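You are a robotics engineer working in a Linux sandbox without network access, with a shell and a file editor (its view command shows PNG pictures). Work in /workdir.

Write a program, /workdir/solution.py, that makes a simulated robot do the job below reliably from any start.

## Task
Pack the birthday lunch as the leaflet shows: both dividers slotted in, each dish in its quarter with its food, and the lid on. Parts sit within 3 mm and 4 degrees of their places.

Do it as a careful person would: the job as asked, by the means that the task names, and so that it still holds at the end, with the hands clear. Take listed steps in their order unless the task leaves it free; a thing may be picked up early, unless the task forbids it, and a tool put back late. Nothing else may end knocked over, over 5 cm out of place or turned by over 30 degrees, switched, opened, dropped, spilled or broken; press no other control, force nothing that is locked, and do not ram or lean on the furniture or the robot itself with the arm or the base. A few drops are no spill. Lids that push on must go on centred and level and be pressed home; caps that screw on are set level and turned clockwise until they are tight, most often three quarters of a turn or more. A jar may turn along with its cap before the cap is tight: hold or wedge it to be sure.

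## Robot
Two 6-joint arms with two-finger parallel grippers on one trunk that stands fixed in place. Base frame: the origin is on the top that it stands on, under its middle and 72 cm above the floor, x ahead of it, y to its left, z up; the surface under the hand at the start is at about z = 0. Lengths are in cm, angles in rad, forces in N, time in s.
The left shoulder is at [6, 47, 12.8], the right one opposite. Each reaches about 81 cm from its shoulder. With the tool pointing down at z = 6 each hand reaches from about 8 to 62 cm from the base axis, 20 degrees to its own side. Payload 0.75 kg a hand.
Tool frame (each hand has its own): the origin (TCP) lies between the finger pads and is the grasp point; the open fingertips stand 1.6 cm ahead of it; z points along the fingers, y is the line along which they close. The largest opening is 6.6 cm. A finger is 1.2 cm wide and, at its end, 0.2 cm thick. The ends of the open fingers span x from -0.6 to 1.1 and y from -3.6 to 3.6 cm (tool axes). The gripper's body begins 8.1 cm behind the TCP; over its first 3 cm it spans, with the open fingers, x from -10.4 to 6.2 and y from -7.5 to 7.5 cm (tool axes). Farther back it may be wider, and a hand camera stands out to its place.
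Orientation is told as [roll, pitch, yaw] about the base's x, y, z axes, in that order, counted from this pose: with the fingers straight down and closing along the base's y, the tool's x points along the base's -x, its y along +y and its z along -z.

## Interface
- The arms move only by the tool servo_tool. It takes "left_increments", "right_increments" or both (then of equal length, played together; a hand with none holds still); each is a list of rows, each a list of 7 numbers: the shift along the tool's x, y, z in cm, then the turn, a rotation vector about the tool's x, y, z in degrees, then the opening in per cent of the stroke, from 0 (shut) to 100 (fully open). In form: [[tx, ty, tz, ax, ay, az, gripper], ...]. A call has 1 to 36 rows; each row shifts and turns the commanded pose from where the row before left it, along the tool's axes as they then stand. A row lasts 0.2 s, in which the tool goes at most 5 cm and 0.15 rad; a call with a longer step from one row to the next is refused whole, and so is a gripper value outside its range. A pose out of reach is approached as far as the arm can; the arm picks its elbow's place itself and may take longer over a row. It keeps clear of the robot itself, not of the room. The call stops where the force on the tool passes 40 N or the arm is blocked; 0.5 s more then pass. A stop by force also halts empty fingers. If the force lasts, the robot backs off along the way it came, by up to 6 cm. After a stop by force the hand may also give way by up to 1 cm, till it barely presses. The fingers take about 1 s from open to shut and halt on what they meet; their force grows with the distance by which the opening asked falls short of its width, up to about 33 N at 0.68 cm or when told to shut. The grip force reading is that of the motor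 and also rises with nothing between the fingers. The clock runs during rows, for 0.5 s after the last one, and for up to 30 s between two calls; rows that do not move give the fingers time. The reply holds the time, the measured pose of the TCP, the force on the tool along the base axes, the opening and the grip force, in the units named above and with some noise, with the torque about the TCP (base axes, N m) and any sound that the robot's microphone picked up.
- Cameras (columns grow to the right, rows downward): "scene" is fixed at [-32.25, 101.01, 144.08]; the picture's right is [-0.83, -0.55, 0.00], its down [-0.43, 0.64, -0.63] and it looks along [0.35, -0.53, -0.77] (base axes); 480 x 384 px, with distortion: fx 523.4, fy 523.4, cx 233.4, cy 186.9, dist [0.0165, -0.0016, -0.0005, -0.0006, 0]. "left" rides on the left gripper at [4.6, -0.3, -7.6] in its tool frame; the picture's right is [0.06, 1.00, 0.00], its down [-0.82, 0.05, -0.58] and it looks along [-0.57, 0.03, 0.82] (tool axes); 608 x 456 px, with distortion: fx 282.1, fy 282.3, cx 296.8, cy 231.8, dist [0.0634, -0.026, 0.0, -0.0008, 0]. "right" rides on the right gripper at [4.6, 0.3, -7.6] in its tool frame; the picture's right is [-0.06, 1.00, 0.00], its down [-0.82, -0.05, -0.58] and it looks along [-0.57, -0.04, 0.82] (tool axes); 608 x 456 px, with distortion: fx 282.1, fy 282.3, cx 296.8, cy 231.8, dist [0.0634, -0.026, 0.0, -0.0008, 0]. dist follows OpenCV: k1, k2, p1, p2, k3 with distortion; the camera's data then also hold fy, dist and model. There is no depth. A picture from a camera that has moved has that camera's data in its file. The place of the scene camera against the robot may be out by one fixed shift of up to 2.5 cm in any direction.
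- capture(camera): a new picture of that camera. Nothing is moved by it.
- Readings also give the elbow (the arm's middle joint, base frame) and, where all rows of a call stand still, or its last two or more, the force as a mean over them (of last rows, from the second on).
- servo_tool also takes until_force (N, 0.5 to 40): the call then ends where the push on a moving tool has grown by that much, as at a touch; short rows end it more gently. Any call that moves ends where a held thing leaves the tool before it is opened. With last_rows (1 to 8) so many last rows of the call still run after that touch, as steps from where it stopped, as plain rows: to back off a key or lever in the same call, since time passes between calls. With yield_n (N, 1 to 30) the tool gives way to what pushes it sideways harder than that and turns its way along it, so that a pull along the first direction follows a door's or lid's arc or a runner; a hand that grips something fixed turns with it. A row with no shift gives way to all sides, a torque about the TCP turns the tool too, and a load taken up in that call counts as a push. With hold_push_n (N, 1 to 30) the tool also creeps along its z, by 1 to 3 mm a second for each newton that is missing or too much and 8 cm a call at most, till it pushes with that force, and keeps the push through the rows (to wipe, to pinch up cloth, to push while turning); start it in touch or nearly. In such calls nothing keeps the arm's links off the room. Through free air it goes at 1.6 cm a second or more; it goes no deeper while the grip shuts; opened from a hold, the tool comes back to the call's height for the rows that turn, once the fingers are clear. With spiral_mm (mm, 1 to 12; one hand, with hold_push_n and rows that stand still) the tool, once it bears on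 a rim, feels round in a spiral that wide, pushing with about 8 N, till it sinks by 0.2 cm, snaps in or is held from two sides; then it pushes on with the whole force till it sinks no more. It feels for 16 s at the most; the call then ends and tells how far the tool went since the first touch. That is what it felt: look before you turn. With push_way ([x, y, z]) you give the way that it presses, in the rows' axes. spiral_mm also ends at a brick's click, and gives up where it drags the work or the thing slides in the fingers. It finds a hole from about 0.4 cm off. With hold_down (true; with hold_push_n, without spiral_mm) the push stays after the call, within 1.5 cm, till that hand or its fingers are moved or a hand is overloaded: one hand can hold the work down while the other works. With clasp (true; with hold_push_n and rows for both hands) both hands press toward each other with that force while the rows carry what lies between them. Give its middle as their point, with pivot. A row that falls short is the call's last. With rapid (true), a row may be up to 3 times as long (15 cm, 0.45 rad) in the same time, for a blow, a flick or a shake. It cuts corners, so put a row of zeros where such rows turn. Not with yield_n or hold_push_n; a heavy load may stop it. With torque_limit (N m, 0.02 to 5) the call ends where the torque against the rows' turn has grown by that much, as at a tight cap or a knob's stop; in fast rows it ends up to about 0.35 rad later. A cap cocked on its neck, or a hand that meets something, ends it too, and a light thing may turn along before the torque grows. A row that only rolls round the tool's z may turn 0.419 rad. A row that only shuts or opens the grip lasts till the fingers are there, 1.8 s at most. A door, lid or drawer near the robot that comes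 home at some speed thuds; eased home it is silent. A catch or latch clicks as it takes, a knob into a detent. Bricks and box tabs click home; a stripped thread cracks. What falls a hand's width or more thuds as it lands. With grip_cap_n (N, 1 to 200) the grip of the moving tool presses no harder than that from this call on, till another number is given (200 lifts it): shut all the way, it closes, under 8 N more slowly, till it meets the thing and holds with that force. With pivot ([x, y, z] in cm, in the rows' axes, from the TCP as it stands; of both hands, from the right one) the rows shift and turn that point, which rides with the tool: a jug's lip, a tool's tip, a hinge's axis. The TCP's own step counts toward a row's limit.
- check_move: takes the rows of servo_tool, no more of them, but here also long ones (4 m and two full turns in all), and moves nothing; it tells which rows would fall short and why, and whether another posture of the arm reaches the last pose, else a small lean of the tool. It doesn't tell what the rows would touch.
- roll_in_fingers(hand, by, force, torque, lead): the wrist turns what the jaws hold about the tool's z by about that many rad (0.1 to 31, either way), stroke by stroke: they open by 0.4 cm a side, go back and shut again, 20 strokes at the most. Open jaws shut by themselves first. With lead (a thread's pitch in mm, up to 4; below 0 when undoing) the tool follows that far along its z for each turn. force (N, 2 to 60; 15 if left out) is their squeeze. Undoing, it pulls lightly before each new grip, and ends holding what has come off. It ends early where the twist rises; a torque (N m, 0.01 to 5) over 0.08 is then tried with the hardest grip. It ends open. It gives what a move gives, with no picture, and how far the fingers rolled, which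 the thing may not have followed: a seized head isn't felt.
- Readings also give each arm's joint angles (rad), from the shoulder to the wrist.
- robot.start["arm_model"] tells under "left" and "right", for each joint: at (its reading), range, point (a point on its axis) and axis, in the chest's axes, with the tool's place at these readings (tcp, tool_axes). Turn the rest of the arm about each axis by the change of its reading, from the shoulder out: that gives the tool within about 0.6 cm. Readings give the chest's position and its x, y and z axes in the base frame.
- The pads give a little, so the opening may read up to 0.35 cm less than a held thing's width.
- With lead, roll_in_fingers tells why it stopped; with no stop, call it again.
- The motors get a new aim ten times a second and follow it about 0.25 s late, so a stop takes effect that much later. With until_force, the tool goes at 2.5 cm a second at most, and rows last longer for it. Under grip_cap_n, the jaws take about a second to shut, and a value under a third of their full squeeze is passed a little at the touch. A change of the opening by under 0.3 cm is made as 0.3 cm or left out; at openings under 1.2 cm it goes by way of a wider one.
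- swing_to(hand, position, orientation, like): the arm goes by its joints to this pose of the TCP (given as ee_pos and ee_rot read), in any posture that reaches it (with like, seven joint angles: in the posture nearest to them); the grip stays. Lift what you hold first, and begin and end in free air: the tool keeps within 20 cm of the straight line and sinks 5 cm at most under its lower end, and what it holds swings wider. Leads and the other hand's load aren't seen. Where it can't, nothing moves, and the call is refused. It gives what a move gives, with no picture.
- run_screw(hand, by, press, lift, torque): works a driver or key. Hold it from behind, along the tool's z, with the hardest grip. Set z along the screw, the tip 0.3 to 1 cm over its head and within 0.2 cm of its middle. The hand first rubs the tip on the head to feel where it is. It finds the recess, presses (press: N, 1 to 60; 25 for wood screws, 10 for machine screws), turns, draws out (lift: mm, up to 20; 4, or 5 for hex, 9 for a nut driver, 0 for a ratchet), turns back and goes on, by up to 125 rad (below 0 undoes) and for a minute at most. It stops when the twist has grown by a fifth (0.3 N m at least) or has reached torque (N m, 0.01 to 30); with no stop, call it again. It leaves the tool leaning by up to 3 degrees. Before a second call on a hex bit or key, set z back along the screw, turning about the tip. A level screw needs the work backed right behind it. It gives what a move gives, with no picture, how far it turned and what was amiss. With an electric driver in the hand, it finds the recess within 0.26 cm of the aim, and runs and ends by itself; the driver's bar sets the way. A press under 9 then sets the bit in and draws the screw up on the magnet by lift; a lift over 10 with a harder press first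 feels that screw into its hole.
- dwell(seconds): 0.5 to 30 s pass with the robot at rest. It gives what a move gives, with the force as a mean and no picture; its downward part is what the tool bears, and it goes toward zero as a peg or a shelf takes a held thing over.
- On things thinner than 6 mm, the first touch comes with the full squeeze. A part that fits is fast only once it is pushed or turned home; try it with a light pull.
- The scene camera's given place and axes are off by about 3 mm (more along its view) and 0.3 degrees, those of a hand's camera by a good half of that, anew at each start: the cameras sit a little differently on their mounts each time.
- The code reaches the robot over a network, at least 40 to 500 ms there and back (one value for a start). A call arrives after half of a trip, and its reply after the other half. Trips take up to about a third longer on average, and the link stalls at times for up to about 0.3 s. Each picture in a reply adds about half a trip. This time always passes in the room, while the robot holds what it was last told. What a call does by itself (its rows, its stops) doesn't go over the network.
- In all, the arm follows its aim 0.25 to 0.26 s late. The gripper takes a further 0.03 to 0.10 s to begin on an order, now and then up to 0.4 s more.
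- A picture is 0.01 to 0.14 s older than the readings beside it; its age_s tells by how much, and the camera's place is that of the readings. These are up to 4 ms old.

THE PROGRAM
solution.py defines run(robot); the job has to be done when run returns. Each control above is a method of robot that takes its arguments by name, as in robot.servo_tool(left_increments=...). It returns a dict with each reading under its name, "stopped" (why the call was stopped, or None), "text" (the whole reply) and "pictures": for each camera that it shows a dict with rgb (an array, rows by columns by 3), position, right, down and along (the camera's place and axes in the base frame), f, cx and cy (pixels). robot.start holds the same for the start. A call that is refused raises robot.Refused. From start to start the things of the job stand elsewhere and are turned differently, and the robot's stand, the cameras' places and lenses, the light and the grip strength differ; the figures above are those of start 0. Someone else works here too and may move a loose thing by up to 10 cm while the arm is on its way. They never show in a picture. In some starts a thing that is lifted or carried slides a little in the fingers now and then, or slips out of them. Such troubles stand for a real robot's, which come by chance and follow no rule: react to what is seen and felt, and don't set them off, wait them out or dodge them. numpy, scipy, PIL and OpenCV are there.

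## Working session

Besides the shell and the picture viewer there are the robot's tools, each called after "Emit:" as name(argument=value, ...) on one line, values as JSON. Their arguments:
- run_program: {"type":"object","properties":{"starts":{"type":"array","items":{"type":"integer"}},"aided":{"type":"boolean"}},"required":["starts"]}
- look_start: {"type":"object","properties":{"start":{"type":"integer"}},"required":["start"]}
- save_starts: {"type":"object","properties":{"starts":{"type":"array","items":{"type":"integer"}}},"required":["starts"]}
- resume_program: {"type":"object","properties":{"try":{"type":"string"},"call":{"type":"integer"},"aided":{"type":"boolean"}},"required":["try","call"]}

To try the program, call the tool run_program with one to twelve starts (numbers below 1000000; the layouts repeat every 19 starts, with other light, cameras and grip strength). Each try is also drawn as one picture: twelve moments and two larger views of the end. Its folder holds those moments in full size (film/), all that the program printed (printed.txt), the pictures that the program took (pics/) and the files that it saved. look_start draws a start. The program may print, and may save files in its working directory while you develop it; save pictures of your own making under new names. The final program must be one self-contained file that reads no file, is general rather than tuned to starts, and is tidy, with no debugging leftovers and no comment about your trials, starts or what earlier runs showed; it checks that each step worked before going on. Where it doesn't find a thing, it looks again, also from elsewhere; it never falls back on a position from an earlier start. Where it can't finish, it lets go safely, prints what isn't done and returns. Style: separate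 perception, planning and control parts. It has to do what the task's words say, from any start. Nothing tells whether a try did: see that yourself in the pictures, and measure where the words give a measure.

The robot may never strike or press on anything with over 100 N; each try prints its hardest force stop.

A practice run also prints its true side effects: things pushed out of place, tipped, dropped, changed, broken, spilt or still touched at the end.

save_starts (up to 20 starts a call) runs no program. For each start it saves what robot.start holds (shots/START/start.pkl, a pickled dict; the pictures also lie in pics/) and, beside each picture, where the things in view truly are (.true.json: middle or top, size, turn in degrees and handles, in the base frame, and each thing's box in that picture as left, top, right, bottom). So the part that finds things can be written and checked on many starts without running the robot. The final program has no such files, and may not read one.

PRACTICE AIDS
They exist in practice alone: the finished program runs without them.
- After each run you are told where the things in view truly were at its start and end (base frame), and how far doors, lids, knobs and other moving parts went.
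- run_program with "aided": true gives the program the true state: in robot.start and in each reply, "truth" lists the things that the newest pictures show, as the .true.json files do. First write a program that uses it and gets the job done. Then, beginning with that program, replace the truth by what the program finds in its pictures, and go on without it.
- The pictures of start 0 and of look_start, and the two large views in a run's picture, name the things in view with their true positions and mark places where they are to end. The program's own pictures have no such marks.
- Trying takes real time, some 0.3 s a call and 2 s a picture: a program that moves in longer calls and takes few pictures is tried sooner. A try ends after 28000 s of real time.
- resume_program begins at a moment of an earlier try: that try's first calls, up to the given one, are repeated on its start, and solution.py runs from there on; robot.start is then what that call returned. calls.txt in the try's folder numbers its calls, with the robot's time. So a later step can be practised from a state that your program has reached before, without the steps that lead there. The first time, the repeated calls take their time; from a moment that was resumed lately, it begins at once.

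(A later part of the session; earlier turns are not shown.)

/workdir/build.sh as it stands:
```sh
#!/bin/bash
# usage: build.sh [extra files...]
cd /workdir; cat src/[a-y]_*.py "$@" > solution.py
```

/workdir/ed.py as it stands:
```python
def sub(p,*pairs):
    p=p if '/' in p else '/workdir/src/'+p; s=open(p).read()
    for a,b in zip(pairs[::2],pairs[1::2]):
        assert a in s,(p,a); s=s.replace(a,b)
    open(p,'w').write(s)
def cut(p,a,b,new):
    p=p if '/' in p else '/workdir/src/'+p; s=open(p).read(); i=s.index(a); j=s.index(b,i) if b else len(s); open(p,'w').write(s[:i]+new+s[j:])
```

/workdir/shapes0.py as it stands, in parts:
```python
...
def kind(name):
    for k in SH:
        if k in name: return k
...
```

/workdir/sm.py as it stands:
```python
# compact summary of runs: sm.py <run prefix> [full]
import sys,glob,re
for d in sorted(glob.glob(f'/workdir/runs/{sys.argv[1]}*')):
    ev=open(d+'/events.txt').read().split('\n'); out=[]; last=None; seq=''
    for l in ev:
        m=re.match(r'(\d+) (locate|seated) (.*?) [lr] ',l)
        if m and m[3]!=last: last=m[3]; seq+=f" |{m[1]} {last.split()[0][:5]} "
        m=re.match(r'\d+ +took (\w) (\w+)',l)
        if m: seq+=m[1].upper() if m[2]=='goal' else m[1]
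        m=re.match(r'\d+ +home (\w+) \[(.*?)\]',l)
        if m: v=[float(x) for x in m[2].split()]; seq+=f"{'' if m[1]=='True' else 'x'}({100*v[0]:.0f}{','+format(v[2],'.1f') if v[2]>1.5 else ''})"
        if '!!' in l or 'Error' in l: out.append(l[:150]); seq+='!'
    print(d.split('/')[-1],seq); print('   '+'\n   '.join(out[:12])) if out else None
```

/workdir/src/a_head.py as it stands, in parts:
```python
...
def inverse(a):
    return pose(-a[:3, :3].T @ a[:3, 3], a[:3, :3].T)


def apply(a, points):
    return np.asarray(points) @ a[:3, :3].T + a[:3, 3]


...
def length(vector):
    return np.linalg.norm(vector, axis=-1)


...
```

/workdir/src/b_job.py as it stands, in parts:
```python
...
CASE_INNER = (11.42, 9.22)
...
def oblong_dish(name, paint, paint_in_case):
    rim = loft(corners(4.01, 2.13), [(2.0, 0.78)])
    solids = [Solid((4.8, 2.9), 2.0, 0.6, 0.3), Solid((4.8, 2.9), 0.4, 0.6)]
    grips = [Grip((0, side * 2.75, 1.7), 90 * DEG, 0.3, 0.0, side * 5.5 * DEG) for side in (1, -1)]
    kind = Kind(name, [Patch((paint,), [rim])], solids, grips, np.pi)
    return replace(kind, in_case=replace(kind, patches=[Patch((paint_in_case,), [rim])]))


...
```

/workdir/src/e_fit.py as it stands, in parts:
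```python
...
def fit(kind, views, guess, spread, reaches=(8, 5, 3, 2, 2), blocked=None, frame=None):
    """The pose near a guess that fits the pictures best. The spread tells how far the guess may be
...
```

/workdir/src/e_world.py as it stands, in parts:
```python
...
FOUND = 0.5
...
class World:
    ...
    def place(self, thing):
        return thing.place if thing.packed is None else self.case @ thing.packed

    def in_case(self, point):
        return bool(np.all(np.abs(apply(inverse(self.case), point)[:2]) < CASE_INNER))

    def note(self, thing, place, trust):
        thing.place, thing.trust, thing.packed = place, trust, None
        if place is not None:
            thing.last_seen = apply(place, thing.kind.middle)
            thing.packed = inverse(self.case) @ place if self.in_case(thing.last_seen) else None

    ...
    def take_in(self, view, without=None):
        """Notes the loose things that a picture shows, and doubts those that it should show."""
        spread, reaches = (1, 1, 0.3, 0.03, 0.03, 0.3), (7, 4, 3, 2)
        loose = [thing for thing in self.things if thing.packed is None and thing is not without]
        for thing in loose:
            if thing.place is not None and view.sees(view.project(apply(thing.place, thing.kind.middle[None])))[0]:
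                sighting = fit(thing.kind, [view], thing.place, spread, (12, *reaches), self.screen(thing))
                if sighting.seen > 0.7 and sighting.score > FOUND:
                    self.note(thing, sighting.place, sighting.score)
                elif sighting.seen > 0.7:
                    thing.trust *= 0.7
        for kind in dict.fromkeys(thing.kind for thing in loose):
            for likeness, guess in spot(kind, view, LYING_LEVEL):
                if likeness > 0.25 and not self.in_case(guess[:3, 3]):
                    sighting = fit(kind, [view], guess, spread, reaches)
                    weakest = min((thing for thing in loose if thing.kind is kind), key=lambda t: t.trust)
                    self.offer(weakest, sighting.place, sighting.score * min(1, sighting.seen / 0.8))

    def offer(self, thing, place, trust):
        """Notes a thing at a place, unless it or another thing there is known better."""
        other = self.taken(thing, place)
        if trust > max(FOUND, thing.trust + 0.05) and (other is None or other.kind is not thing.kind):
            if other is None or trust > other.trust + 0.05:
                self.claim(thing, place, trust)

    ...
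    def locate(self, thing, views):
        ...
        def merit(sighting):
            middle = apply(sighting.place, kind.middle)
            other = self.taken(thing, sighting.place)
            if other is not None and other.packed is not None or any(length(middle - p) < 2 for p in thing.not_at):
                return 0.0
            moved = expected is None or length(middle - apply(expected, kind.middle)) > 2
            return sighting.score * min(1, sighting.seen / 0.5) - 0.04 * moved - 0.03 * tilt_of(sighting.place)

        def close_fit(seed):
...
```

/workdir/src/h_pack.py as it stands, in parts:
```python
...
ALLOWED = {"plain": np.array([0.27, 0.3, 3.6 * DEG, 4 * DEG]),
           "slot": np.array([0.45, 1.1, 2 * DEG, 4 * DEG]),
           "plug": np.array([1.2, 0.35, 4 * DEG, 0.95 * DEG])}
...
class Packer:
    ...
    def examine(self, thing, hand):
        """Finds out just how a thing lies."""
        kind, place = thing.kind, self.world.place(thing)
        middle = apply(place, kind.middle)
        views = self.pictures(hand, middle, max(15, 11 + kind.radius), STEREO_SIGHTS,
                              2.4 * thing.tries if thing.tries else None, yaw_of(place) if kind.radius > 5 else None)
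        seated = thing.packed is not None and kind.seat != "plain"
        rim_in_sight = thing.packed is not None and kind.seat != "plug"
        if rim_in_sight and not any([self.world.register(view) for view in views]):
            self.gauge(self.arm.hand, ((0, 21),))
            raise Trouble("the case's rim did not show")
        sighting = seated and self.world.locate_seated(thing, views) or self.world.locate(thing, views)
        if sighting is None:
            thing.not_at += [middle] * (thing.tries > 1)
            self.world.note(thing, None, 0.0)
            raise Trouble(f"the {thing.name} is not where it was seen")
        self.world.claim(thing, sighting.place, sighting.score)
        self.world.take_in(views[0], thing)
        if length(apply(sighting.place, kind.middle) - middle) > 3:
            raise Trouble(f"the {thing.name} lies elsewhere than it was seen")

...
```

Emit:
run_program(starts=[19,24,1], aided=true)

```text
start 19: the program ran to its end; ended at 364 s after 219 calls; force stops 0; side effects: none; picture: runs/020_start19/film.png
truly, at the start (base frame, cm): lacquer lunch case middle [27.2, -3.6, 2.8], turned -88.0 degrees; long divider middle [29.5, -20.0, 2.8], turned 0.0 degrees; short divider middle [29.5, -24.4, 2.8], turned 0.0 degrees; blue oblong dish middle [44.2, 35.3, 1.8], turned -102.0 degrees; green oblong dish middle [41.6, 23.1, 1.8], turned -102.0 degrees; white round dish middle [35.4, 33.1, 2.2], turned -102.0 degrees; pink round dish middle [32.8, 20.8, 2.2], turned -102.0 degrees; grilled salmon piece middle [25.5, 39.8, 1.8], turned -102.0 degrees; omelette slice middle [22.4, 39.8, 2.0], turned 169.0 degrees; omelette slice middle [19.3, 25.5, 2.0], turned 138.0 degrees; simmered pumpkin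 piece middle [32.0, 41.5, 2.3], turned -102.0 degrees; moulded rice middle [26.6, 31.4, 2.4], turned -156.0 degrees; lacquer lid middle [30.5, -38.5, 1.5], turned 0.0 degrees; cypress serving board middle [33.0, 29.5, 0.4], turned -102.0 degrees; birthday lunch leaflet middle [56.2, -1.8, 13.3], turned -92.0 degrees; divider stand middle [29.5, -22.2, 1.0], turned 0.0 degrees
truly, at the end (base frame, cm): lacquer lunch case middle [27.4, -3.8, 2.8], turned -88.0 degrees; long divider middle [27.4, -3.8, 2.6], turned -88.0 degrees; short divider middle [27.3, -3.8, 2.6], turned 2.0 degrees; blue oblong dish middle [44.2, 35.3, 1.8], turned -102.0 degrees; green oblong dish middle [41.6, 23.1, 1.8], turned -102.0 degrees; white round dish middle [32.2, -9.4, 2.0], turned -176.0 degrees; pink round dish middle [22.5, 1.9, 2.0], turned 170.0 degrees; grilled salmon piece middle [25.5, 39.8, 1.8], turned -102.0 degrees; omelette slice middle [22.4, 39.8, 2.0], turned 169.0 degrees; omelette slice middle [19.3, 25.5, 2.0], turned 138.0 degrees; simmered pumpkin piece middle [32.0, 41.5, 2.3], turned -102.0 degrees; moulded rice middle [26.6, 31.4, 2.4], turned -156.0 degrees; lacquer lid middle [30.5, -38.5, 1.5], turned 0.0 degrees; cypress serving board middle [33.0, 29.5, 0.4], turned -102.0 degrees; divider stand middle [29.5, -22.2, 1.0], turned 0.0 degrees
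green dish: no hand can take the green dish as it lies
green dish: no hand can take the green dish as it lies
green dish: no hand can take the green dish as it lies
green dish: no hand can take the green dish as it lies
green dish: no hand can take the green dish as it lies
green dish: no hand can take the green dish as it lies
green dish: no hand can take the green dish as it lies
STOPPED the green dish could not be put in its place
calls 219 t 364.3

start 24: the program ran to its end; ended at 382 s after 245 calls; force stops 0; side effects: none; picture: runs/020_start24/film.png
truly, at the start (base frame, cm): lacquer lunch case middle [28.0, -5.0, 2.8], turned -90.0 degrees; long divider middle [28.3, -24.8, 2.8], turned 1.0 degrees; short divider middle [28.3, -29.2, 2.8], turned 1.0 degrees; blue oblong dish middle [44.2, 30.3, 1.8], turned -102.0 degrees; green oblong dish middle [41.6, 18.1, 1.8], turned -102.0 degrees; white round dish middle [35.4, 28.1, 2.2], turned -102.0 degrees; pink round dish middle [32.8, 15.8, 2.2], turned -102.0 degrees; grilled salmon piece middle [25.3, 39.0, 1.8], turned -178.0 degrees; omelette slice middle [16.4, 36.3, 1.2], turned 128.0 degrees; omelette slice middle [15.3, 19.2, 1.2], turned -83.0 degrees; simmered pumpkin piece middle [32.0, 36.5, 2.3], turned -102.0 degrees; moulded rice middle [28.5, 22.6, 2.4], turned -102.0 degrees; lacquer lid middle [30.5, -43.5, 1.5], turned 0.0 degrees; cypress serving board middle [33.0, 24.5, 0.4], turned -102.0 degrees; birthday lunch leaflet middle [55.9, -5.3, 13.3], turned -91.0 degrees; divider stand middle [28.3, -27.0, 1.0], turned 1.0 degrees
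truly, at the end (base frame, cm): lacquer lunch case middle [28.1, -5.3, 2.8], turned -90.0 degrees; long divider middle [28.1, -5.3, 2.6], turned -90.0 degrees; short divider middle [28.1, -5.3, 2.6], turned 0.0 degrees; blue oblong dish middle [44.2, 30.3, 1.8], turned -102.0 degrees; green oblong dish middle [41.6, 18.1, 1.8], turned -102.0 degrees; white round dish middle [32.8, -11.0, 2.0], turned -176.0 degrees; pink round dish middle [23.3, 0.5, 2.0], turned 177.0 degrees; grilled salmon piece middle [25.3, 39.0, 1.8], turned -178.0 degrees; omelette slice middle [16.4, 36.3, 1.2], turned 128.0 degrees; omelette slice middle [15.3, 19.2, 1.2], turned -83.0 degrees; simmered pumpkin piece middle [32.0, 36.5, 2.3], turned -102.0 degrees; moulded rice middle [28.5, 22.6, 2.4], turned -102.0 degrees; lacquer lid middle [30.5, -43.5, 1.5], turned 0.0 degrees; divider stand middle [28.3, -27.4, 1.0], turned 1.0 degrees; cypress serving board middle [33.0, 24.5, 0.4], turned -102.0 degrees
short divider: the short divider lies elsewhere than it was seen
short divider: the short divider lies elsewhere than it was seen
short divider: no hand can take the short divider as it lies
short divider: no hand can take the short divider as it lies
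short divider: the short divider lies elsewhere than it was seen
green dish: no hand can take the green dish as it lies
green dish: no hand can take the green dish as it lies
green dish: no hand can take the green dish as it lies
green dish: no hand can take the green dish as it lies
green dish: no hand can take the green dish as it lies
green dish: no hand can take the green dish as it lies
green dish: no hand can take the green dish as it lies
STOPPED the green dish could not be put in its place
calls 245 t 381.6

start 1: the program ran to its end; ended at 359 s after 206 calls; force stops 0; side effects: none; picture: runs/020_start1/film.png
truly, at the start (base frame, cm): lacquer lunch case middle [26.6, -18.3, 2.8], turned -95.0 degrees; long divider middle [28.4, -34.9, 2.8], turned 1.0 degrees; short divider middle [28.5, -39.3, 2.8], turned 1.0 degrees; blue oblong dish middle [44.2, 20.3, 1.8], turned -102.0 degrees; green oblong dish middle [41.6, 8.1, 1.8], turned -102.0 degrees; white round dish middle [35.4, 18.1, 2.2], turned -102.0 degrees; pink round dish middle [32.8, 5.8, 2.2], turned -102.0 degrees; grilled salmon piece middle [25.5, 24.8, 1.8], turned -102.0 degrees; omelette slice middle [23.0, 26.9, 2.0], turned 169.0 degrees; omelette slice middle [8.9, 4.2, 1.2], turned 155.0 degrees; simmered pumpkin piece middle [37.1, 24.2, 2.3], turned 166.0 degrees; moulded rice middle [28.5, 12.6, 2.4], turned -102.0 degrees; lacquer lid middle [30.5, -53.5, 1.5], turned 0.0 degrees; cypress serving board middle [33.0, 14.5, 0.4], turned -102.0 degrees; birthday lunch leaflet middle [56.8, -15.8, 13.3], turned -91.0 degrees; divider stand middle [28.5, -37.1, 1.0], turned 1.0 degrees
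truly, at the end (base frame, cm): lacquer lunch case middle [26.5, -18.4, 2.8], turned -95.0 degrees; long divider middle [26.4, -18.4, 2.6], turned 85.0 degrees; short divider middle [26.4, -18.4, 2.6], turned -5.0 degrees; blue oblong dish middle [44.2, 20.3, 1.8], turned -102.0 degrees; green oblong dish middle [41.6, 8.1, 1.8], turned -102.0 degrees; white round dish middle [30.7, -24.6, 2.0], turned 168.0 degrees; pink round dish middle [22.4, -12.1, 2.0], turned -160.0 degrees; grilled salmon piece middle [25.5, 24.8, 1.8], turned -102.0 degrees; omelette slice middle [23.0, 26.9, 2.0], turned 169.0 degrees; omelette slice middle [8.9, 4.2, 1.2], turned 155.0 degrees; simmered pumpkin piece middle [37.1, 24.2, 2.3], turned 166.0 degrees; moulded rice middle [28.5, 12.6, 2.4], turned -102.0 degrees; lacquer lid middle [30.5, -53.5, 1.5], turned 0.0 degrees; divider stand middle [28.5, -37.1, 1.0], turned 1.0 degrees; cypress serving board middle [33.0, 14.5, 0.4], turned -102.0 degrees; birthday lunch leaflet middle [56.8, -15.8, 13.3], turned -91.0 degrees
green dish: no hand can take the green dish as it lies
green dish: no hand can take the green dish as it lies
green dish: no hand can take the green dish as it lies
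green dish: no hand can take the green dish as it lies
green dish: no hand can take the green dish as it lies
green dish: no hand can take the green dish as it lies
green dish: no hand can take the green dish as it lies
STOPPED the green dish could not be put in its place
calls 206 t 359.2
```

```bash
cd /workdir && sed -i 's/side \* 5.5 \* DEG/-side * 4 * DEG/' src/b_job.py; ./py sm.py 020 | grep start; head -42 runs/020_start24/events.txt | cut -c1-150; grep -h "steady\|confirm" runs/020_start19/events.txt runs/020_start1/events.txt
```

```text
020_start1  |34 long R(10) |69 short R(24) |103 pink R(7) |133 white lR(6) |181 green !!!!!!!!
020_start19  |36 long R(34) |71 short R(13) |109 pink L(1) |142 white lR(7) |194 green !!!!!!!!
020_start24  |36 long R(4) |71 short !!x(1131)!x(1133)!!R(5) |129 pink L(6) |158 white lR(7) |220 green !!!!!!!!
36 locate long divider r 0.77/0.98 (28.51 -24.97 0.81 y0.4 t0.0) true(28.3 -24.8 0.8 y1.0 t0)
38   confirm 0.88/0.79 [-0.01  0.02  0.01 -0.08]
45   confirm 0.85/0.79 [-0.   -0.01  0.   -0.02]
48   took r goal cost 0.5 pitch 0 w 0.39
56   steady True 1 [-0.05 -0.04 -0.07 -0.12  0.14  0.38]
60   pressed (28.28 -5.22 0.60 y-89.8 t0.0) [ 0.3  1.1 -0.1] stopped in row 12 (right hand): the force on the tool changed by as much as was asked; th
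67 seated long divider r 0.77/0.98 (28.19 -5.38 0.75 y-89.8 t0.9) true(28.0 -5.2 0.6 y-90.0 t0)
67   home True [0.04 0.15 0.04 0.87] (0.04 0.01 0.75 y0.0 t0.9)
71 locate short divider r 0.46/0.16 (37.65 -7.63 0.60 y90.0 t0.0) true(28.3 -29.3 0.8 y1.0 t0)
71 !! short divider: the short divider lies elsewhere than it was seen
75 locate short divider r 0.52/0.52 (28.82 -16.21 2.02 y0.2 t0.1) true(28.3 -29.3 0.8 y1.0 t0)
75 !! short divider: the short divider lies elsewhere than it was seen
79 seated short divider r 0.47/0.98 (28.96 -16.52 2.34 y-0.6 t4.1) true(28.3 -29.3 0.8 y1.0 t0)
79   home False [11.31  1.74  0.82  4.06] (11.30 0.60 2.34 y89.2 t4.1)
79 !! short divider: no hand can take the short divider as it lies
83 seated short divider r 0.47/1.00 (28.98 -16.56 2.35 y0.0 t1.8) true(28.3 -29.3 0.8 y1.0 t0)
83   home False [11.33  1.75  0.18  1.81] (11.31 0.61 2.35 y89.8 t1.8)
83 !! short divider: no hand can take the short divider as it lies
87 seated short divider r None
87 locate short divider r 0.82/0.77 (28.70 -29.48 0.81 y0.6 t0.0) true(28.3 -29.3 0.8 y1.0 t0)
87 !! short divider: the short divider lies elsewhere than it was seen
91 locate short divider r 0.72/1.00 (28.72 -29.38 0.82 y0.6 t0.0) true(28.3 -29.3 0.8 y1.0 t0)
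94   confirm 0.86/0.67 [ 0.   -0.02 -0.01  0.08]
99   confirm 0.82/0.66 [-0.   -0.01  0.01  0.05]
103   took r goal cost 0.8 pitch 6 w 0.39
111   steady True 1 [-0.01 -0.03 -0.08  0.11  0.22 -0.22]
115   pressed (28.37 -5.34 0.58 y0.3 t0.1) [ 0.4  0.6 -0.3] stopped in row 12 (right hand): the force on the tool changed by as much as was asked; the
123 seated short divider r 0.74/1.00 (28.42 -5.40 0.49 y0.3 t0.3) true(28.1 -5.3 0.6 y0.0 t0)
123   home True [0.05 0.11 0.04 0.28] (0.04 0.03 0.49 y90.0 t0.3)
129 locate pink dish l 0.85/0.87 (33.28 15.74 0.80 y-8.3 t0.0) true(32.8 15.8 0.8 y-102.0 t0)
131   confirm 0.89/1.00 [-0.02  0.11  0.01 -0.13]
135   confirm 0.79/1.00 [-0.03 -0.06 -0.01 -0.01]
138   took l goal cost 0.0 pitch 0 w 5.54
139   inhand 0.85 [ 0.12  0.02  0.01 -0.2   0.66  0.09] true(32.7 15.8 7.1 y-101.0 t0) (33.08 15.76 7.12 y-8.6 t0.9)
141   inhand 0.90 [-0.01 -0.   -0.06 -0.03 -0.52  0.09] true(23.2 -1.5 10.1 y177.0 t1) (23.59 -1.51 10.20 y-90.0 t0.6)
145   inhand 0.98 [ 0.   -0.   -0.02  0.11 -0.24  0.03] true(23.2 0.6 2.5 y178.0 t0) (23.68 0.55 2.64 y-89.8 t0.4)
148   steady True 2 [-0.02 -0.03 -0.05 -0.05 -0.09 -0.24]
154 locate pink dish l 0.96/0.85 (23.71 0.36 0.61 y-0.6 t0.0) true(23.3 0.5 0.6 y177.0 t0)
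154   home True [0.06 0.01 0.   0.01] (-5.76 -4.75 0.61 y89.3 t0.0)
158 locate white dish l 0.89/0.86 (36.00 28.01 0.80 y-1.6 t0.1) true(35.4 28.1 0.8 y-102.0 t0)
160   confirm 0.74/1.00 [-0.01 -0.01 -0.01  0.57]
166   confirm 0.77/1.00 [ 0.03 -0.04 -0.    0.  ]
38   confirm 0.91/0.79 [-0.01 -0.02  0.01  0.01]
42   confirm 0.89/0.79 [-0.    0.04  0.   -0.02]
56   steady True 4 [-0.08 -0.01 -0.01  0.03  0.14 -0.03]
74   confirm 0.94/0.90 [-0.   -0.03  0.01 -0.08]
78   confirm 0.91/0.89 [-0.   -0.02  0.    0.04]
92   steady True 0 [ 0.02 -0.   -0.1   0.    0.01 -0.24]
111   confirm 0.76/1.00 [-0.08  0.08  0.01  1.17]
118   confirm 0.84/1.00 [0.01 0.08 0.04 0.01]
132   steady True 2 [ 0.04  0.03  0.03 -0.08 -0.15 -0.2 ]
144   confirm 0.89/1.00 [ 0.08 -0.04  0.02  0.5 ]
148   confirm 0.80/1.00 [ 0.05 -0.01  0.04  0.01]
164   confirm 0.97/1.00 [ 0.03 -0.    0.01 -0.25]
169   confirm 0.91/1.00 [0.01 0.04 0.03 0.01]
183   steady True 2 [-0.04  0.02  0.03 -0.18  0.3  -0.13]
40   confirm 0.86/0.65 [ 0.01  0.12  0.02 -0.1 ]
44   confirm 0.86/0.65 [0.01 0.01 0.01 0.02]
54   steady True 0 [-0.03 -0.01 -0.11 -0.01  0.1   0.01]
71   confirm 0.63/0.65 [-0.02  0.04 -0.03  0.08]
75   confirm 0.78/0.64 [-0.01  0.01 -0.02 -0.02]
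87   steady True 2 [ 0.    0.07 -0.03  0.34 -0.05  0.22]
105   confirm 0.85/1.00 [ 0.12  0.1   0.03 -0.07]
110   confirm 0.79/1.00 [-0.02  0.03  0.05 -0.02]
122   steady True 1 [ 0.02  0.02  0.1  -0.36  0.06  0.18]
135   confirm 0.87/1.00 [ 0.03  0.01 -0.    0.35]
139   confirm 0.81/1.00 [ 0.01  0.02  0.01 -0.02]
155   confirm 0.96/1.00 [-0.01  0.06  0.02 -0.15]
159   confirm 0.83/1.00 [-0.03  0.01  0.05  0.01]
171   steady True 2 [ 0.05  0.    0.02 -0.08  0.02 -0.22]
```

```bash
cd /workdir && cat > tmp/e.py <<'EOF'
from ed import *
sub('e_world.py',
'''    def in_case(self, point):
        return bool(np.all(np.abs(apply(inverse(self.case), point)[:2]) < CASE_INNER))
''','''    def in_case(self, point, margin=0.0):
        return bool(np.all(np.abs(apply(inverse(self.case), point)[:2]) - margin < CASE_INNER))
''',
'''                if likeness > 0.25 and not self.in_case(guess[:3, 3]):
                    sighting = fit(kind, [view], guess, spread, reaches)
''','''                if likeness > 0.25 and not self.in_case(guess[:3, 3], 1.5):
                    sighting = fit(kind, [view], guess, spread, reaches)
''',
'''        if trust > max(FOUND, thing.trust + 0.05) and (other is None or other.kind is not thing.kind):
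''','''        if self.in_case(place[:3, 3], 1.5):
            return
        if trust > max(FOUND, thing.trust + 0.05) and (other is None or other.kind is not thing.kind):
''',
'''            if other is not None and other.packed is not None or any(length(middle - p) < 2 for p in thing.not_at):
                return 0.0
''','''            if other is not None and other.packed is not None or any(length(middle - p) < 2 for p in thing.not_at):
                return 0.0
            if self.in_case(middle, 1.5) and (kind.seat == "slot" or not thing.carries):
                return 0.0
''')
sub('h_pack.py','''            thing.not_at += [middle] * (thing.tries > 1)
            self.world.note(thing, None, 0.0)
''','''            thing.not_at += [middle] * (thing.tries > 2)
            if thing.packed is None or thing.tries > 1:
                self.world.note(thing, None, 0.0)
''',
'"slot": np.array([0.45, 1.1,','"slot": np.array([0.6, 1.1,')
EOF
./py tmp/e.py; ./build.sh dev.py; ./py -c "import solution" && rm -f events.txt
```

```text
(no output)
```

Emit:
run_program(starts=[19,1,2,3], aided=true)

```text
start 19: the program ran to its end; ended at 258 s after 140 calls; force stops 0; side effects: none; picture: runs/021_start19/film.png
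truly, at the start (base frame, cm): lacquer lunch case middle [27.2, -3.6, 2.8], turned -88.0 degrees; long divider middle [29.5, -20.0, 2.8], turned 0.0 degrees; short divider middle [29.5, -24.4, 2.8], turned 0.0 degrees; blue oblong dish middle [44.2, 35.3, 1.8], turned -102.0 degrees; green oblong dish middle [41.6, 23.1, 1.8], turned -102.0 degrees; white round dish middle [35.4, 33.1, 2.2], turned -102.0 degrees; pink round dish middle [32.8, 20.8, 2.2], turned -102.0 degrees; grilled salmon piece middle [25.5, 39.8, 1.8], turned -102.0 degrees; omelette slice middle [22.4, 39.8, 2.0], turned 169.0 degrees; omelette slice middle [19.3, 25.5, 2.0], turned 138.0 degrees; simmered pumpkin piece middle [32.0, 41.5, 2.3], turned -102.0 degrees; moulded rice middle [26.6, 31.4, 2.4], turned -156.0 degrees; lacquer lid middle [30.5, -38.5, 1.5], turned 0.0 degrees; cypress serving board middle [33.0, 29.5, 0.4], turned -102.0 degrees; birthday lunch leaflet middle [56.2, -1.8, 13.3], turned -92.0 degrees; divider stand middle [29.5, -22.2, 1.0], turned 0.0 degrees
truly, at the end (base frame, cm): lacquer lunch case middle [27.2, -3.6, 2.8], turned -88.0 degrees; long divider middle [29.9, -21.9, 2.3], turned 0.0 degrees; short divider middle [29.5, -24.5, 2.8], turned 0.0 degrees; blue oblong dish middle [44.2, 35.3, 1.8], turned -102.0 degrees; green oblong dish middle [41.6, 23.1, 1.8], turned -102.0 degrees; white round dish middle [35.4, 33.1, 2.2], turned -102.0 degrees; pink round dish middle [32.8, 20.8, 2.2], turned -102.0 degrees; grilled salmon piece middle [25.5, 39.8, 1.8], turned -102.0 degrees; omelette slice middle [22.4, 39.8, 2.0], turned 169.0 degrees; omelette slice middle [19.3, 25.5, 2.0], turned 138.0 degrees; simmered pumpkin piece middle [32.0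, 41.5, 2.3], turned -102.0 degrees; moulded rice middle [26.6, 31.4, 2.4], turned -156.0 degrees; lacquer lid middle [30.5, -38.5, 1.5], turned 0.0 degrees; cypress serving board middle [33.0, 29.5, 0.4], turned -102.0 degrees; divider stand middle [29.5, -22.3, 1.0], turned 0.0 degrees
long divider: the right arm stopped: stopped in row 5 (right hand): the held thing left the tool; the commanded pose is now the measured one
The long divider slipped out of the fingers.
long divider: the right arm stopped: stopped in row 5 (right hand): the held thing left the tool; the commanded pose is now the measured one
The long divider slipped out of the fingers.
long divider: the long divider lies elsewhere than it was seen
long divider: the right arm stopped: stopped in row 5 (right hand): the held thing left the tool; the commanded pose is now the measured one
The long divider slipped out of the fingers.
long divider: the long divider is not where it was seen
long divider: the long divider is not where it was seen
long divider: the long divider is not where it was seen
STOPPED the long divider could not be put in its place
calls 140 t 258.3

start 1: the program ran to its end; ended at 248 s after 144 calls; force stops 0; side effects: none; picture: runs/021_start1/film.png
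truly, at the start (base frame, cm): lacquer lunch case middle [26.6, -18.3, 2.8], turned -95.0 degrees; long divider middle [28.4, -34.9, 2.8], turned 1.0 degrees; short divider middle [28.5, -39.3, 2.8], turned 1.0 degrees; blue oblong dish middle [44.2, 20.3, 1.8], turned -102.0 degrees; green oblong dish middle [41.6, 8.1, 1.8], turned -102.0 degrees; white round dish middle [35.4, 18.1, 2.2], turned -102.0 degrees; pink round dish middle [32.8, 5.8, 2.2], turned -102.0 degrees; grilled salmon piece middle [25.5, 24.8, 1.8], turned -102.0 degrees; omelette slice middle [23.0, 26.9, 2.0], turned 169.0 degrees; omelette slice middle [8.9, 4.2, 1.2], turned 155.0 degrees; simmered pumpkin piece middle [37.1, 24.2, 2.3], turned 166.0 degrees; moulded rice middle [28.5, 12.6, 2.4], turned -102.0 degrees; lacquer lid middle [30.5, -53.5, 1.5], turned 0.0 degrees; cypress serving board middle [33.0, 14.5, 0.4], turned -102.0 degrees; birthday lunch leaflet middle [56.8, -15.8, 13.3], turned -91.0 degrees; divider stand middle [28.5, -37.1, 1.0], turned 1.0 degrees
truly, at the end (base frame, cm): lacquer lunch case middle [18.8, -9.7, 2.8], turned -102.0 degrees; long divider middle [28.9, -34.6, 4.0], turned 3.0 degrees; short divider middle [28.5, -39.5, 2.8], turned 1.0 degrees; blue oblong dish middle [44.2, 20.3, 1.8], turned -102.0 degrees; green oblong dish middle [41.6, 8.1, 1.8], turned -102.0 degrees; white round dish middle [35.4, 18.1, 2.2], turned -102.0 degrees; pink round dish middle [32.8, 5.9, 2.2], turned -102.0 degrees; grilled salmon piece middle [25.5, 24.8, 1.8], turned -102.0 degrees; omelette slice middle [23.0, 27.0, 2.0], turned 169.0 degrees; omelette slice middle [8.9, 4.2, 1.2], turned 155.0 degrees; simmered pumpkin piece middle [37.1, 24.3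, 2.3], turned 166.0 degrees; moulded rice middle [28.5, 12.6, 2.4], turned -102.0 degrees; lacquer lid middle [30.5, -53.5, 1.5], turned 0.0 degrees; divider stand middle [28.4, -37.3, 1.0], turned 1.0 degrees; cypress serving board middle [33.0, 14.5, 0.4], turned -102.0 degrees; birthday lunch leaflet middle [56.8, -15.8, 13.3], turned -91.0 degrees
long divider: the right arm stopped: stopped in row 5 (right hand): the held thing left the tool; the commanded pose is now the measured one
The long divider slipped out of the fingers.
long divider: the long divider lies elsewhere than it was seen
long divider: the long divider did not go all the way down
long divider: the long divider did not go all the way down
long divider: the long divider did not go all the way down
long divider: the long divider did not go all the way down
long divider: the long divider did not go all the way down
STOPPED the long divider could not be put in its place
calls 144 t 247.5

start 2: the program ran to its end; ended at 348 s after 254 calls; force stops 0; side effects: none; picture: runs/021_start2/film.png
truly, at the start (base frame, cm): lacquer lunch case middle [26.8, -6.1, 2.8], turned -93.0 degrees; long divider middle [29.5, -25.0, 2.8], turned 0.0 degrees; short divider middle [29.5, -29.4, 2.8], turned 0.0 degrees; blue oblong dish middle [44.2, 30.3, 1.8], turned -102.0 degrees; green oblong dish middle [41.6, 18.1, 1.8], turned -102.0 degrees; white round dish middle [35.4, 28.1, 2.2], turned -102.0 degrees; pink round dish middle [32.8, 15.8, 2.2], turned -102.0 degrees; grilled salmon piece middle [24.8, 41.4, 1.7], turned -40.0 degrees; omelette slice middle [23.6, 26.0, 2.0], turned -102.0 degrees; omelette slice middle [16.5, 15.8, 1.7], turned -42.0 degrees; simmered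 pumpkin piece middle [36.5, 35.7, 2.3], turned 51.0 degrees; moulded rice middle [28.5, 22.6, 2.4], turned -102.0 degrees; lacquer lid middle [30.5, -43.5, 1.5], turned 0.0 degrees; cypress serving board middle [33.0, 24.5, 0.4], turned -102.0 degrees; birthday lunch leaflet middle [55.5, -5.0, 13.3], turned -90.0 degrees; divider stand middle [29.5, -27.2, 1.0], turned 0.0 degrees
truly, at the end (base frame, cm): lacquer lunch case middle [19.9, -7.0, 2.8], turned -92.0 degrees; long divider middle [19.9, -7.0, 2.6], turned -92.0 degrees; short divider middle [19.8, -7.1, 2.6], turned -2.0 degrees; blue oblong dish middle [44.2, 30.3, 1.8], turned -102.0 degrees; green oblong dish middle [41.6, 18.1, 1.8], turned -102.0 degrees; white round dish middle [24.3, -13.0, 2.0], turned 8.0 degrees; pink round dish middle [15.5, -1.2, 2.0], turned 161.0 degrees; grilled salmon piece middle [24.8, 41.4, 1.7], turned -40.0 degrees; omelette slice middle [23.6, 26.0, 2.0], turned -102.0 degrees; omelette slice middle [16.5, 15.8, 1.7], turned -42.0 degrees; simmered pumpkin piece middle [36.5, 35.7, 2.3], turned 51.0 degrees; moulded rice middle [28.5, 22.6, 2.4], turned -102.0 degrees; lacquer lid middle [30.5, -43.5, 1.5], turned 0.0 degrees; divider stand middle [29.4, -27.4, 1.0], turned 0.0 degrees; cypress serving board middle [33.0, 24.5, 0.4], turned -102.0 degrees
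green dish: no hand can take the green dish as it lies
green dish: no hand can take the green dish as it lies
green dish: no hand can take the green dish as it lies
green dish: no hand can take the green dish as it lies
green dish: no hand can take the green dish as it lies
green dish: no hand can take the green dish as it lies
green dish: no hand can take the green dish as it lies
STOPPED the green dish could not be put in its place
calls 254 t 348.1

start 3: the program ran to its end; ended at 1000 s after 729 calls; force stops 0; side effects: none; picture: runs/021_start3/film.png
truly, at the start (base frame, cm): lacquer lunch case middle [26.9, -1.0, 2.8], turned -94.0 degrees; long divider middle [29.5, -20.0, 2.8], turned 0.0 degrees; short divider middle [29.5, -24.4, 2.8], turned 0.0 degrees; blue oblong dish middle [45.0, 35.6, 1.8], turned -104.0 degrees; green oblong dish middle [42.0, 23.5, 1.8], turned -104.0 degrees; white round dish middle [36.2, 33.6, 2.2], turned -104.0 degrees; pink round dish middle [33.2, 21.5, 2.2], turned -104.0 degrees; grilled salmon piece middle [30.4, 41.5, 1.8], turned 93.0 degrees; omelette slice middle [24.3, 31.9, 2.0], turned -104.0 degrees; omelette slice middle [16.1, 20.0, 1.7], turned -120.0 degrees; simmered pumpkin piece middle [38.3, 46.8, 1.5], turned -11.0 degrees; moulded rice middle [29.1, 28.3, 2.4], turned -104.0 degrees; lacquer lid middle [30.5, -38.5, 1.5], turned 0.0 degrees; cypress serving board middle [33.7, 30.1, 0.4], turned -104.0 degrees; birthday lunch leaflet middle [57.1, -0.4, 13.3], turned -91.0 degrees; divider stand middle [29.5, -22.2, 1.0], turned 0.0 degrees
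truly, at the end (base frame, cm): lacquer lunch case middle [26.6, -1.5, 2.8], turned -94.0 degrees; long divider middle [26.6, -1.5, 2.6], turned -94.0 degrees; short divider middle [26.6, -1.5, 2.6], turned -4.0 degrees; blue oblong dish middle [31.7, 4.1, 1.6], turned -93.0 degrees; green oblong dish middle [21.6, -6.9, 1.6], turned 85.0 degrees; white round dish middle [31.0, -7.8, 2.0], turned 153.0 degrees; pink round dish middle [22.3, 4.6, 2.0], turned 96.0 degrees; grilled salmon piece middle [31.7, 4.1, 2.0], turned -92.0 degrees; omelette slice middle [21.6, -4.9, 2.2], turned -93.0 degrees; omelette slice middle [21.4, -9.0, 2.2], turned -94.0 degrees; simmered pumpkin piece middle [30.9, -7.7, 2.5], turned -4.0 degrees; moulded rice middle [22.2, 4.6, 2.6], turned -22.0 degrees; lacquer lid middle [26.6, -1.6, 6.4], turned 86.0 degrees; cypress serving board middle [33.7, 30.1, 0.4], turned -104.0 degrees; divider stand middle [29.5, -22.5, 1.0], turned -1.0 degrees
green dish: no hand can take the green dish as it lies
green dish: no hand can take the green dish as it lies
green dish: no hand can take the green dish as it lies
green dish: no hand can take the green dish as it lies
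green dish: no hand can take the green dish as it lies
pumpkin: the pumpkin is no longer where it was
lid: the lid is no longer where it was
lid: the lid is not where it was seen
packed
calls 729 t 1000.2
```

```bash
cd /workdir; ./py sm.py 021 | grep start; cut -c1-150 runs/021_start19/events.txt | head -30; n=$(grep -n "left the tool" runs/021_start19/texts.txt | head -1 | cut -d: -f1); sed -n "$((n-4)),$((n+2))p" runs/021_start19/texts.txt | sed 's/right joints allow.*stops so far/../' | cut -c1-330
```

```text
021_start1  |34 long !!!R!!!!!!
021_start19  |36 long !!!!!!!!!!!
021_start2  |36 long R(17) |71 short R(10) |105 pink Lx(36)L(11) |179 white L(14) |229 green !!!!!!!!
021_start3  |35 long R(30) |78 short R(2) |121 pink Lx(17)L(7) |188 white L(8) |219 green Lx(18)!x(19)!x(19)!x(18)!x(19)!x(19)R(14) |329 blue L(13) |364 omele Lx(23)R(12)L(11) |474 salmo L(7) |504 rice L(6) |536 pumpk !lLx(1,5.4)R(6) |648 pink (3) |652 white (22) |656 green (16) |660 blue (14) |664 omele (12)(10) |672 salmo (10) |676 rice (6) |681 pumpk (10) |685 lid !!R(15)
36 locate long divider r 0.73/0.98 (29.74 -19.97 0.81 y1.1 t0.1) true(29.5 -20.0 0.8 y0.0 t0)
38   confirm 0.92/0.79 [-0.    0.01  0.    0.01]
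42   confirm 0.90/0.79 [-0.01 -0.03  0.01  0.01]
45 !! long divider: the right arm stopped: stopped in row 5 (right hand): the held thing left the tool; the commanded pose is now the measured one
46 !! The long divider slipped out of the fingers.
49 locate long divider r 0.85/0.87 (29.93 -20.01 0.80 y1.1 t0.0) true(29.7 -20.1 0.8 y0.0 t0)
53 locate long divider r 0.74/1.00 (29.92 -20.04 0.80 y1.1 t0.1) true(29.7 -20.1 0.8 y0.0 t0)
55   confirm 0.90/0.68 [ 0.    0.04 -0.    0.01]
59   confirm 0.88/0.67 [ 0.  0. -0.  0.]
63 !! long divider: the right arm stopped: stopped in row 5 (right hand): the held thing left the tool; the commanded pose is now the measured one
64 !! The long divider slipped out of the fingers.
67 locate long divider r 0.57/0.70 (27.56 -24.75 0.80 y1.2 t0.0) true(29.5 -20.2 0.8 y-1.0 t0)
71 locate long divider r 0.54/0.98 (31.91 -24.50 0.80 y1.1 t0.0) true(29.5 -20.2 0.8 y-1.0 t0)
71 !! long divider: the long divider lies elsewhere than it was seen
73 locate long divider r 0.81/0.71 (29.65 -20.15 0.80 y0.5 t0.0) true(29.5 -20.2 0.8 y-1.0 t0)
77 locate long divider r 0.74/0.99 (29.70 -20.19 0.80 y0.5 t0.1) true(29.5 -20.2 0.8 y-1.0 t0)
79   confirm 0.94/0.79 [-0.    0.    0.   -0.04]
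87   confirm 0.90/0.79 [-0.01  0.02  0.01  0.02]
91 !! long divider: the right arm stopped: stopped in row 5 (right hand): the held thing left the tool; the commanded pose is now the measured one
92 !! The long divider slipped out of the fingers.
95 locate long divider r None
97 locate long divider r 0.55/0.59 (30.46 -20.63 0.60 y3.3 t24.6) true(29.9 -21.9 2.0 y0.0 t90)
101 locate long divider r None
101 !! long divider: the long divider is not where it was seen
103 locate long divider r None
105 locate long divider r None
107 locate long divider r None
109 locate long divider r None
111 locate long divider r None
113 locate long divider r 0.57/0.62 (30.31 -24.45 1.20 y-6.7 t23.5) true(29.9 -21.9 2.0 y0.0 t90)
41 servo_tool right t=81.1 pos=[30.94, -20.35, 7.14] F=[-0.2, 0.4, 0.8] w=2.11 ff=0.1 | right joints allow a turn about the tool's z of: [5.236, -0.698]
42 capture right t=None pos=None F=None w=None ff=None | taken
43 servo_tool right t=83.1 pos=[30.93, -20.35, 4.48] F=[-0.6, 0.2, 1.2] w=2.11 ff=0.0 | right joints allow a turn about the tool's z of: [5.236, -0.698]
44 servo_tool right t=84.6 pos=[30.88, -20.33, 4.46] F=[-0.2, -1.0, 7.0] w=0.4 ff=28.6 | right joints allow a turn about the tool's z of: [5.236, -0.698]
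45 servo_tool right t=86.2 pos=[30.84, -20.26, 10.08] F=[-1.4, 0.0, -2.4] w=0.0 ff=21.1 | right joints allow a turn about the tool's z of: [5.236, -0.698] stopped in row 5 (right hand): the held thing left the tool; the commanded pose is now the measured one
46 servo_tool right t=87.3 pos=[30.83, -20.27, 10.12] F=[-1.4, -1.3, -0.3] w=0.0 ff=21.5 | right joints allow a turn about the tool's z of: [5.236, -0.698]
47 swing_to right t=88.2 pos=[30.83, -20.28, 10.02] F=[0.9, -0.3, 0.8] w=0.0 ff=21.6 | 
```

```bash
cd /workdir && cut -c1-150 runs/021_start1/events.txt | head -30; grep "left the tool" runs/021_start{19,1}/texts.txt | cut -c1-160
```

```text
34 locate long divider r 0.79/0.94 (28.64 -34.95 0.80 y1.8 t0.0) true(28.4 -34.9 0.8 y1.0 t0)
38 locate long divider r 0.70/1.00 (28.68 -34.95 0.81 y2.0 t0.1) true(28.4 -34.9 0.8 y1.0 t0)
40   confirm 0.84/0.66 [ 0.01  0.11  0.02 -0.1 ]
44   confirm 0.87/0.66 [ 0.    0.05  0.01 -0.01]
47 !! long divider: the right arm stopped: stopped in row 5 (right hand): the held thing left the tool; the commanded pose is now the measured one
48 !! The long divider slipped out of the fingers.
51 locate long divider r 0.92/0.39 (26.70 -39.50 4.58 y-178.2 t179.6) true(28.5 -34.9 0.8 y1.0 t0)
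55 locate long divider r 0.74/0.79 (28.77 -34.76 0.80 y1.8 t0.0) true(28.5 -34.9 0.8 y1.0 t0)
55 !! long divider: the long divider lies elsewhere than it was seen
59 locate long divider r 0.70/1.00 (28.81 -34.96 0.80 y2.0 t0.0) true(28.5 -34.9 0.8 y1.0 t0)
61   confirm 0.77/0.77 [ 0.    0.17  0.02 -0.13]
65   confirm 0.81/0.77 [0.01 0.02 0.02 0.03]
68   took r goal cost 0.9 pitch 6 w 0.38
71   rim False (26.84 -18.16 0.00 y-94.8 t0.0)
84   steady True 7 [-0.05 -0.06 -0.02  0.2   0.29 -0.02]
88 !! long divider: the long divider did not go all the way down
98   steady False 5 [ 0.01 -0.    0.24  0.02 -0.01 -0.06]
99 !! long divider: the long divider did not go all the way down
106 !! long divider: the long divider did not go all the way down
116   steady False 5 [ 0.25  0.12  0.25  0.37 -0.5  -0.18]
117 !! long divider: the long divider did not go all the way down
127   steady False 5 [ 0.09  0.07  0.14  0.03 -0.02 -0.34]
128 !! long divider: the long divider did not go all the way down
128 !! STOPPED the long divider could not be put in its place
138   steady False 5 [ 0.28  0.17 -0.01  0.4  -0.66  0.  ]
runs/021_start19/texts.txt:45 servo_tool right t=86.2 pos=[30.84, -20.26, 10.08] F=[-1.4, 0.0, -2.4] w=0.0 ff=21.1 | right joints allow a turn about the tool's 
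runs/021_start19/texts.txt:63 servo_tool right t=114.0 pos=[28.08, -20.57, 10.39] F=[-0.6, -0.2, -2.0] w=0.0 ff=23.3 | right joints allow a turn about the tool'
runs/021_start19/texts.txt:91 servo_tool right t=161.8 pos=[31.06, -20.25, 10.88] F=[0.4, -0.4, -2.4] w=0.0 ff=20.4 | right joints allow a turn about the tool's
runs/021_start1/texts.txt:47 servo_tool right t=102.1 pos=[30.01, -34.8, 9.7] F=[-0.3, -0.1, -2.2] w=0.0 ff=21.2 | right joints allow a turn about the tool's z 
```

```bash
cd /workdir && sed -n "40,48p" runs/020_start19/texts.txt | cut -c1-110; echo; sed -n "57,64p;86,92p" runs/021_start19/texts.txt | cut -c1-110; echo; sed -n 44,47p runs/021_start1/texts.txt | cut -c1-110;  sed -n 65,70p runs/021_start1/texts.txt | cut -c1-110; sed -n 43,47p runs/021_start19/calls.txt | cut -c1-600; ls runs/021_start19/film
```

```text
40 servo_tool right t=78.4 pos=[30.93, -20.39, 8.53] F=[-0.1, 0.4, 0.4] w=2.11 ff=0.1 | right joints allow a t
41 servo_tool right t=79.3 pos=[30.93, -20.39, 7.09] F=[0.8, 0.5, 1.3] w=2.11 ff=0.0 | right joints allow a tu
42 capture right t=None pos=None F=None w=None ff=None | taken
43 servo_tool right t=81.3 pos=[30.9, -20.37, 4.57] F=[0.5, 0.6, 1.2] w=2.11 ff=0.0 | right joints allow a tur
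44 servo_tool right t=82.8 pos=[30.79, -20.35, 4.43] F=[-0.8, -0.7, 5.3] w=0.4 ff=29.5 | right joints allow a 
45 servo_tool right t=84.5 pos=[30.8, -20.25, 10.85] F=[-0.4, 0.1, -1.6] w=0.4 ff=28.8 | right joints allow a 
46 capture right t=None pos=None F=None w=None ff=None | taken
47 servo_tool right t=88.1 pos=[27.58, -11.25, 10.73] F=[-1.0, -2.5, -1.3] w=0.4 ff=29.0 | right joints allow 
48 capture right t=None pos=None F=None w=None ff=None | taken

57 servo_tool right t=106.9 pos=[27.99, -20.35, 8.62] F=[0.9, 0.8, -0.1] w=2.05 ff=0.2 | right joints allow a 
58 servo_tool right t=107.8 pos=[28.0, -20.35, 7.06] F=[0.2, 0.7, -0.3] w=2.05 ff=0.1 | right joints allow a t
59 capture right t=None pos=None F=None w=None ff=None | taken
60 servo_tool right t=109.8 pos=[27.99, -20.3, 4.49] F=[-0.4, 0.0, 1.1] w=2.05 ff=0.0 | right joints allow a t
61 servo_tool right t=110.9 pos=[28.05, -20.42, 4.45] F=[-0.1, 0.8, -0.6] w=2.05 ff=0.0 | right joints allow a
62 servo_tool right t=112.3 pos=[28.0, -20.51, 4.47] F=[-0.8, -0.2, -0.2] w=0.4 ff=29.4 | right joints allow a
63 servo_tool right t=114.0 pos=[28.08, -20.57, 10.39] F=[-0.6, -0.2, -2.0] w=0.0 ff=23.3 | right joints allow
64 servo_tool right t=115.1 pos=[28.09, -20.57, 10.42] F=[-0.8, 0.3, -1.2] w=0.0 ff=22.6 | right joints allow 
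86 servo_tool right t=155.5 pos=[30.86, -20.64, 7.11] F=[-0.8, -1.0, 0.5] w=2.14 ff=0.0 | right joints allow a
87 capture right t=None pos=None F=None w=None ff=None | taken
88 servo_tool right t=157.5 pos=[30.99, -20.63, 4.53] F=[-0.2, 1.2, 1.1] w=2.14 ff=0.0 | right joints allow a 
89 servo_tool right t=158.6 pos=[30.92, -20.46, 4.51] F=[0.1, -0.9, 0.0] w=2.14 ff=0.0 | right joints allow a 
90 servo_tool right t=160.1 pos=[30.96, -20.42, 4.52] F=[0.2, 1.2, -0.1] w=0.4 ff=29.2 | right joints allow a 
91 servo_tool right t=161.8 pos=[31.06, -20.25, 10.88] F=[0.4, -0.4, -2.4] w=0.0 ff=20.4 | right joints allow 
92 servo_tool right t=162.8 pos=[31.03, -20.28, 10.91] F=[-0.9, 0.1, -0.4] w=0.0 ff=21.0 | right joints allow 

44 capture right t=None pos=None F=None w=None ff=None | taken
45 servo_tool right t=98.6 pos=[30.12, -34.8, 4.65] F=[0.2, -0.1, 1.3] w=2.11 ff=0.0 | right joints allow a tu
46 servo_tool right t=100.3 pos=[30.13, -34.78, 4.6] F=[1.3, -0.6, 6.2] w=0.38 ff=28.0 | right joints allow a 
47 servo_tool right t=102.1 pos=[30.01, -34.8, 9.7] F=[-0.3, -0.1, -2.2] w=0.0 ff=21.2 | right joints allow a 
65 capture right t=None pos=None F=None w=None ff=None | taken
66 servo_tool right t=138.6 pos=[27.08, -34.86, 4.45] F=[0.1, -1.1, 1.1] w=2.08 ff=0.1 | right joints allow a 
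67 servo_tool right t=140.0 pos=[27.09, -34.86, 4.41] F=[-0.2, 1.0, 4.1] w=0.42 ff=28.0 | right joints allow a
68 servo_tool right t=141.9 pos=[27.01, -34.74, 10.67] F=[0.7, 0.9, -2.8] w=0.38 ff=27.6 | right joints allow 
69 capture right t=None pos=None F=None w=None ff=None | taken
70 servo_tool right t=145.7 pos=[26.56, -25.65, 10.79] F=[0.5, -1.5, -1.2] w=0.38 ff=28.3 | right joints allow
43 83.1 s servo_tool
44 84.6 s servo_tool
45 86.2 s servo_tool
46 87.3 s servo_tool
47 88.2 s swing_to
00_0s.png
01_20s.png
02_35s.png
03_66s.png
04_83s.png
05_104s.png
06_116s.png
07_140s.png
08_164s.png
09_196s.png
10_221s.png
11_258s.png
```

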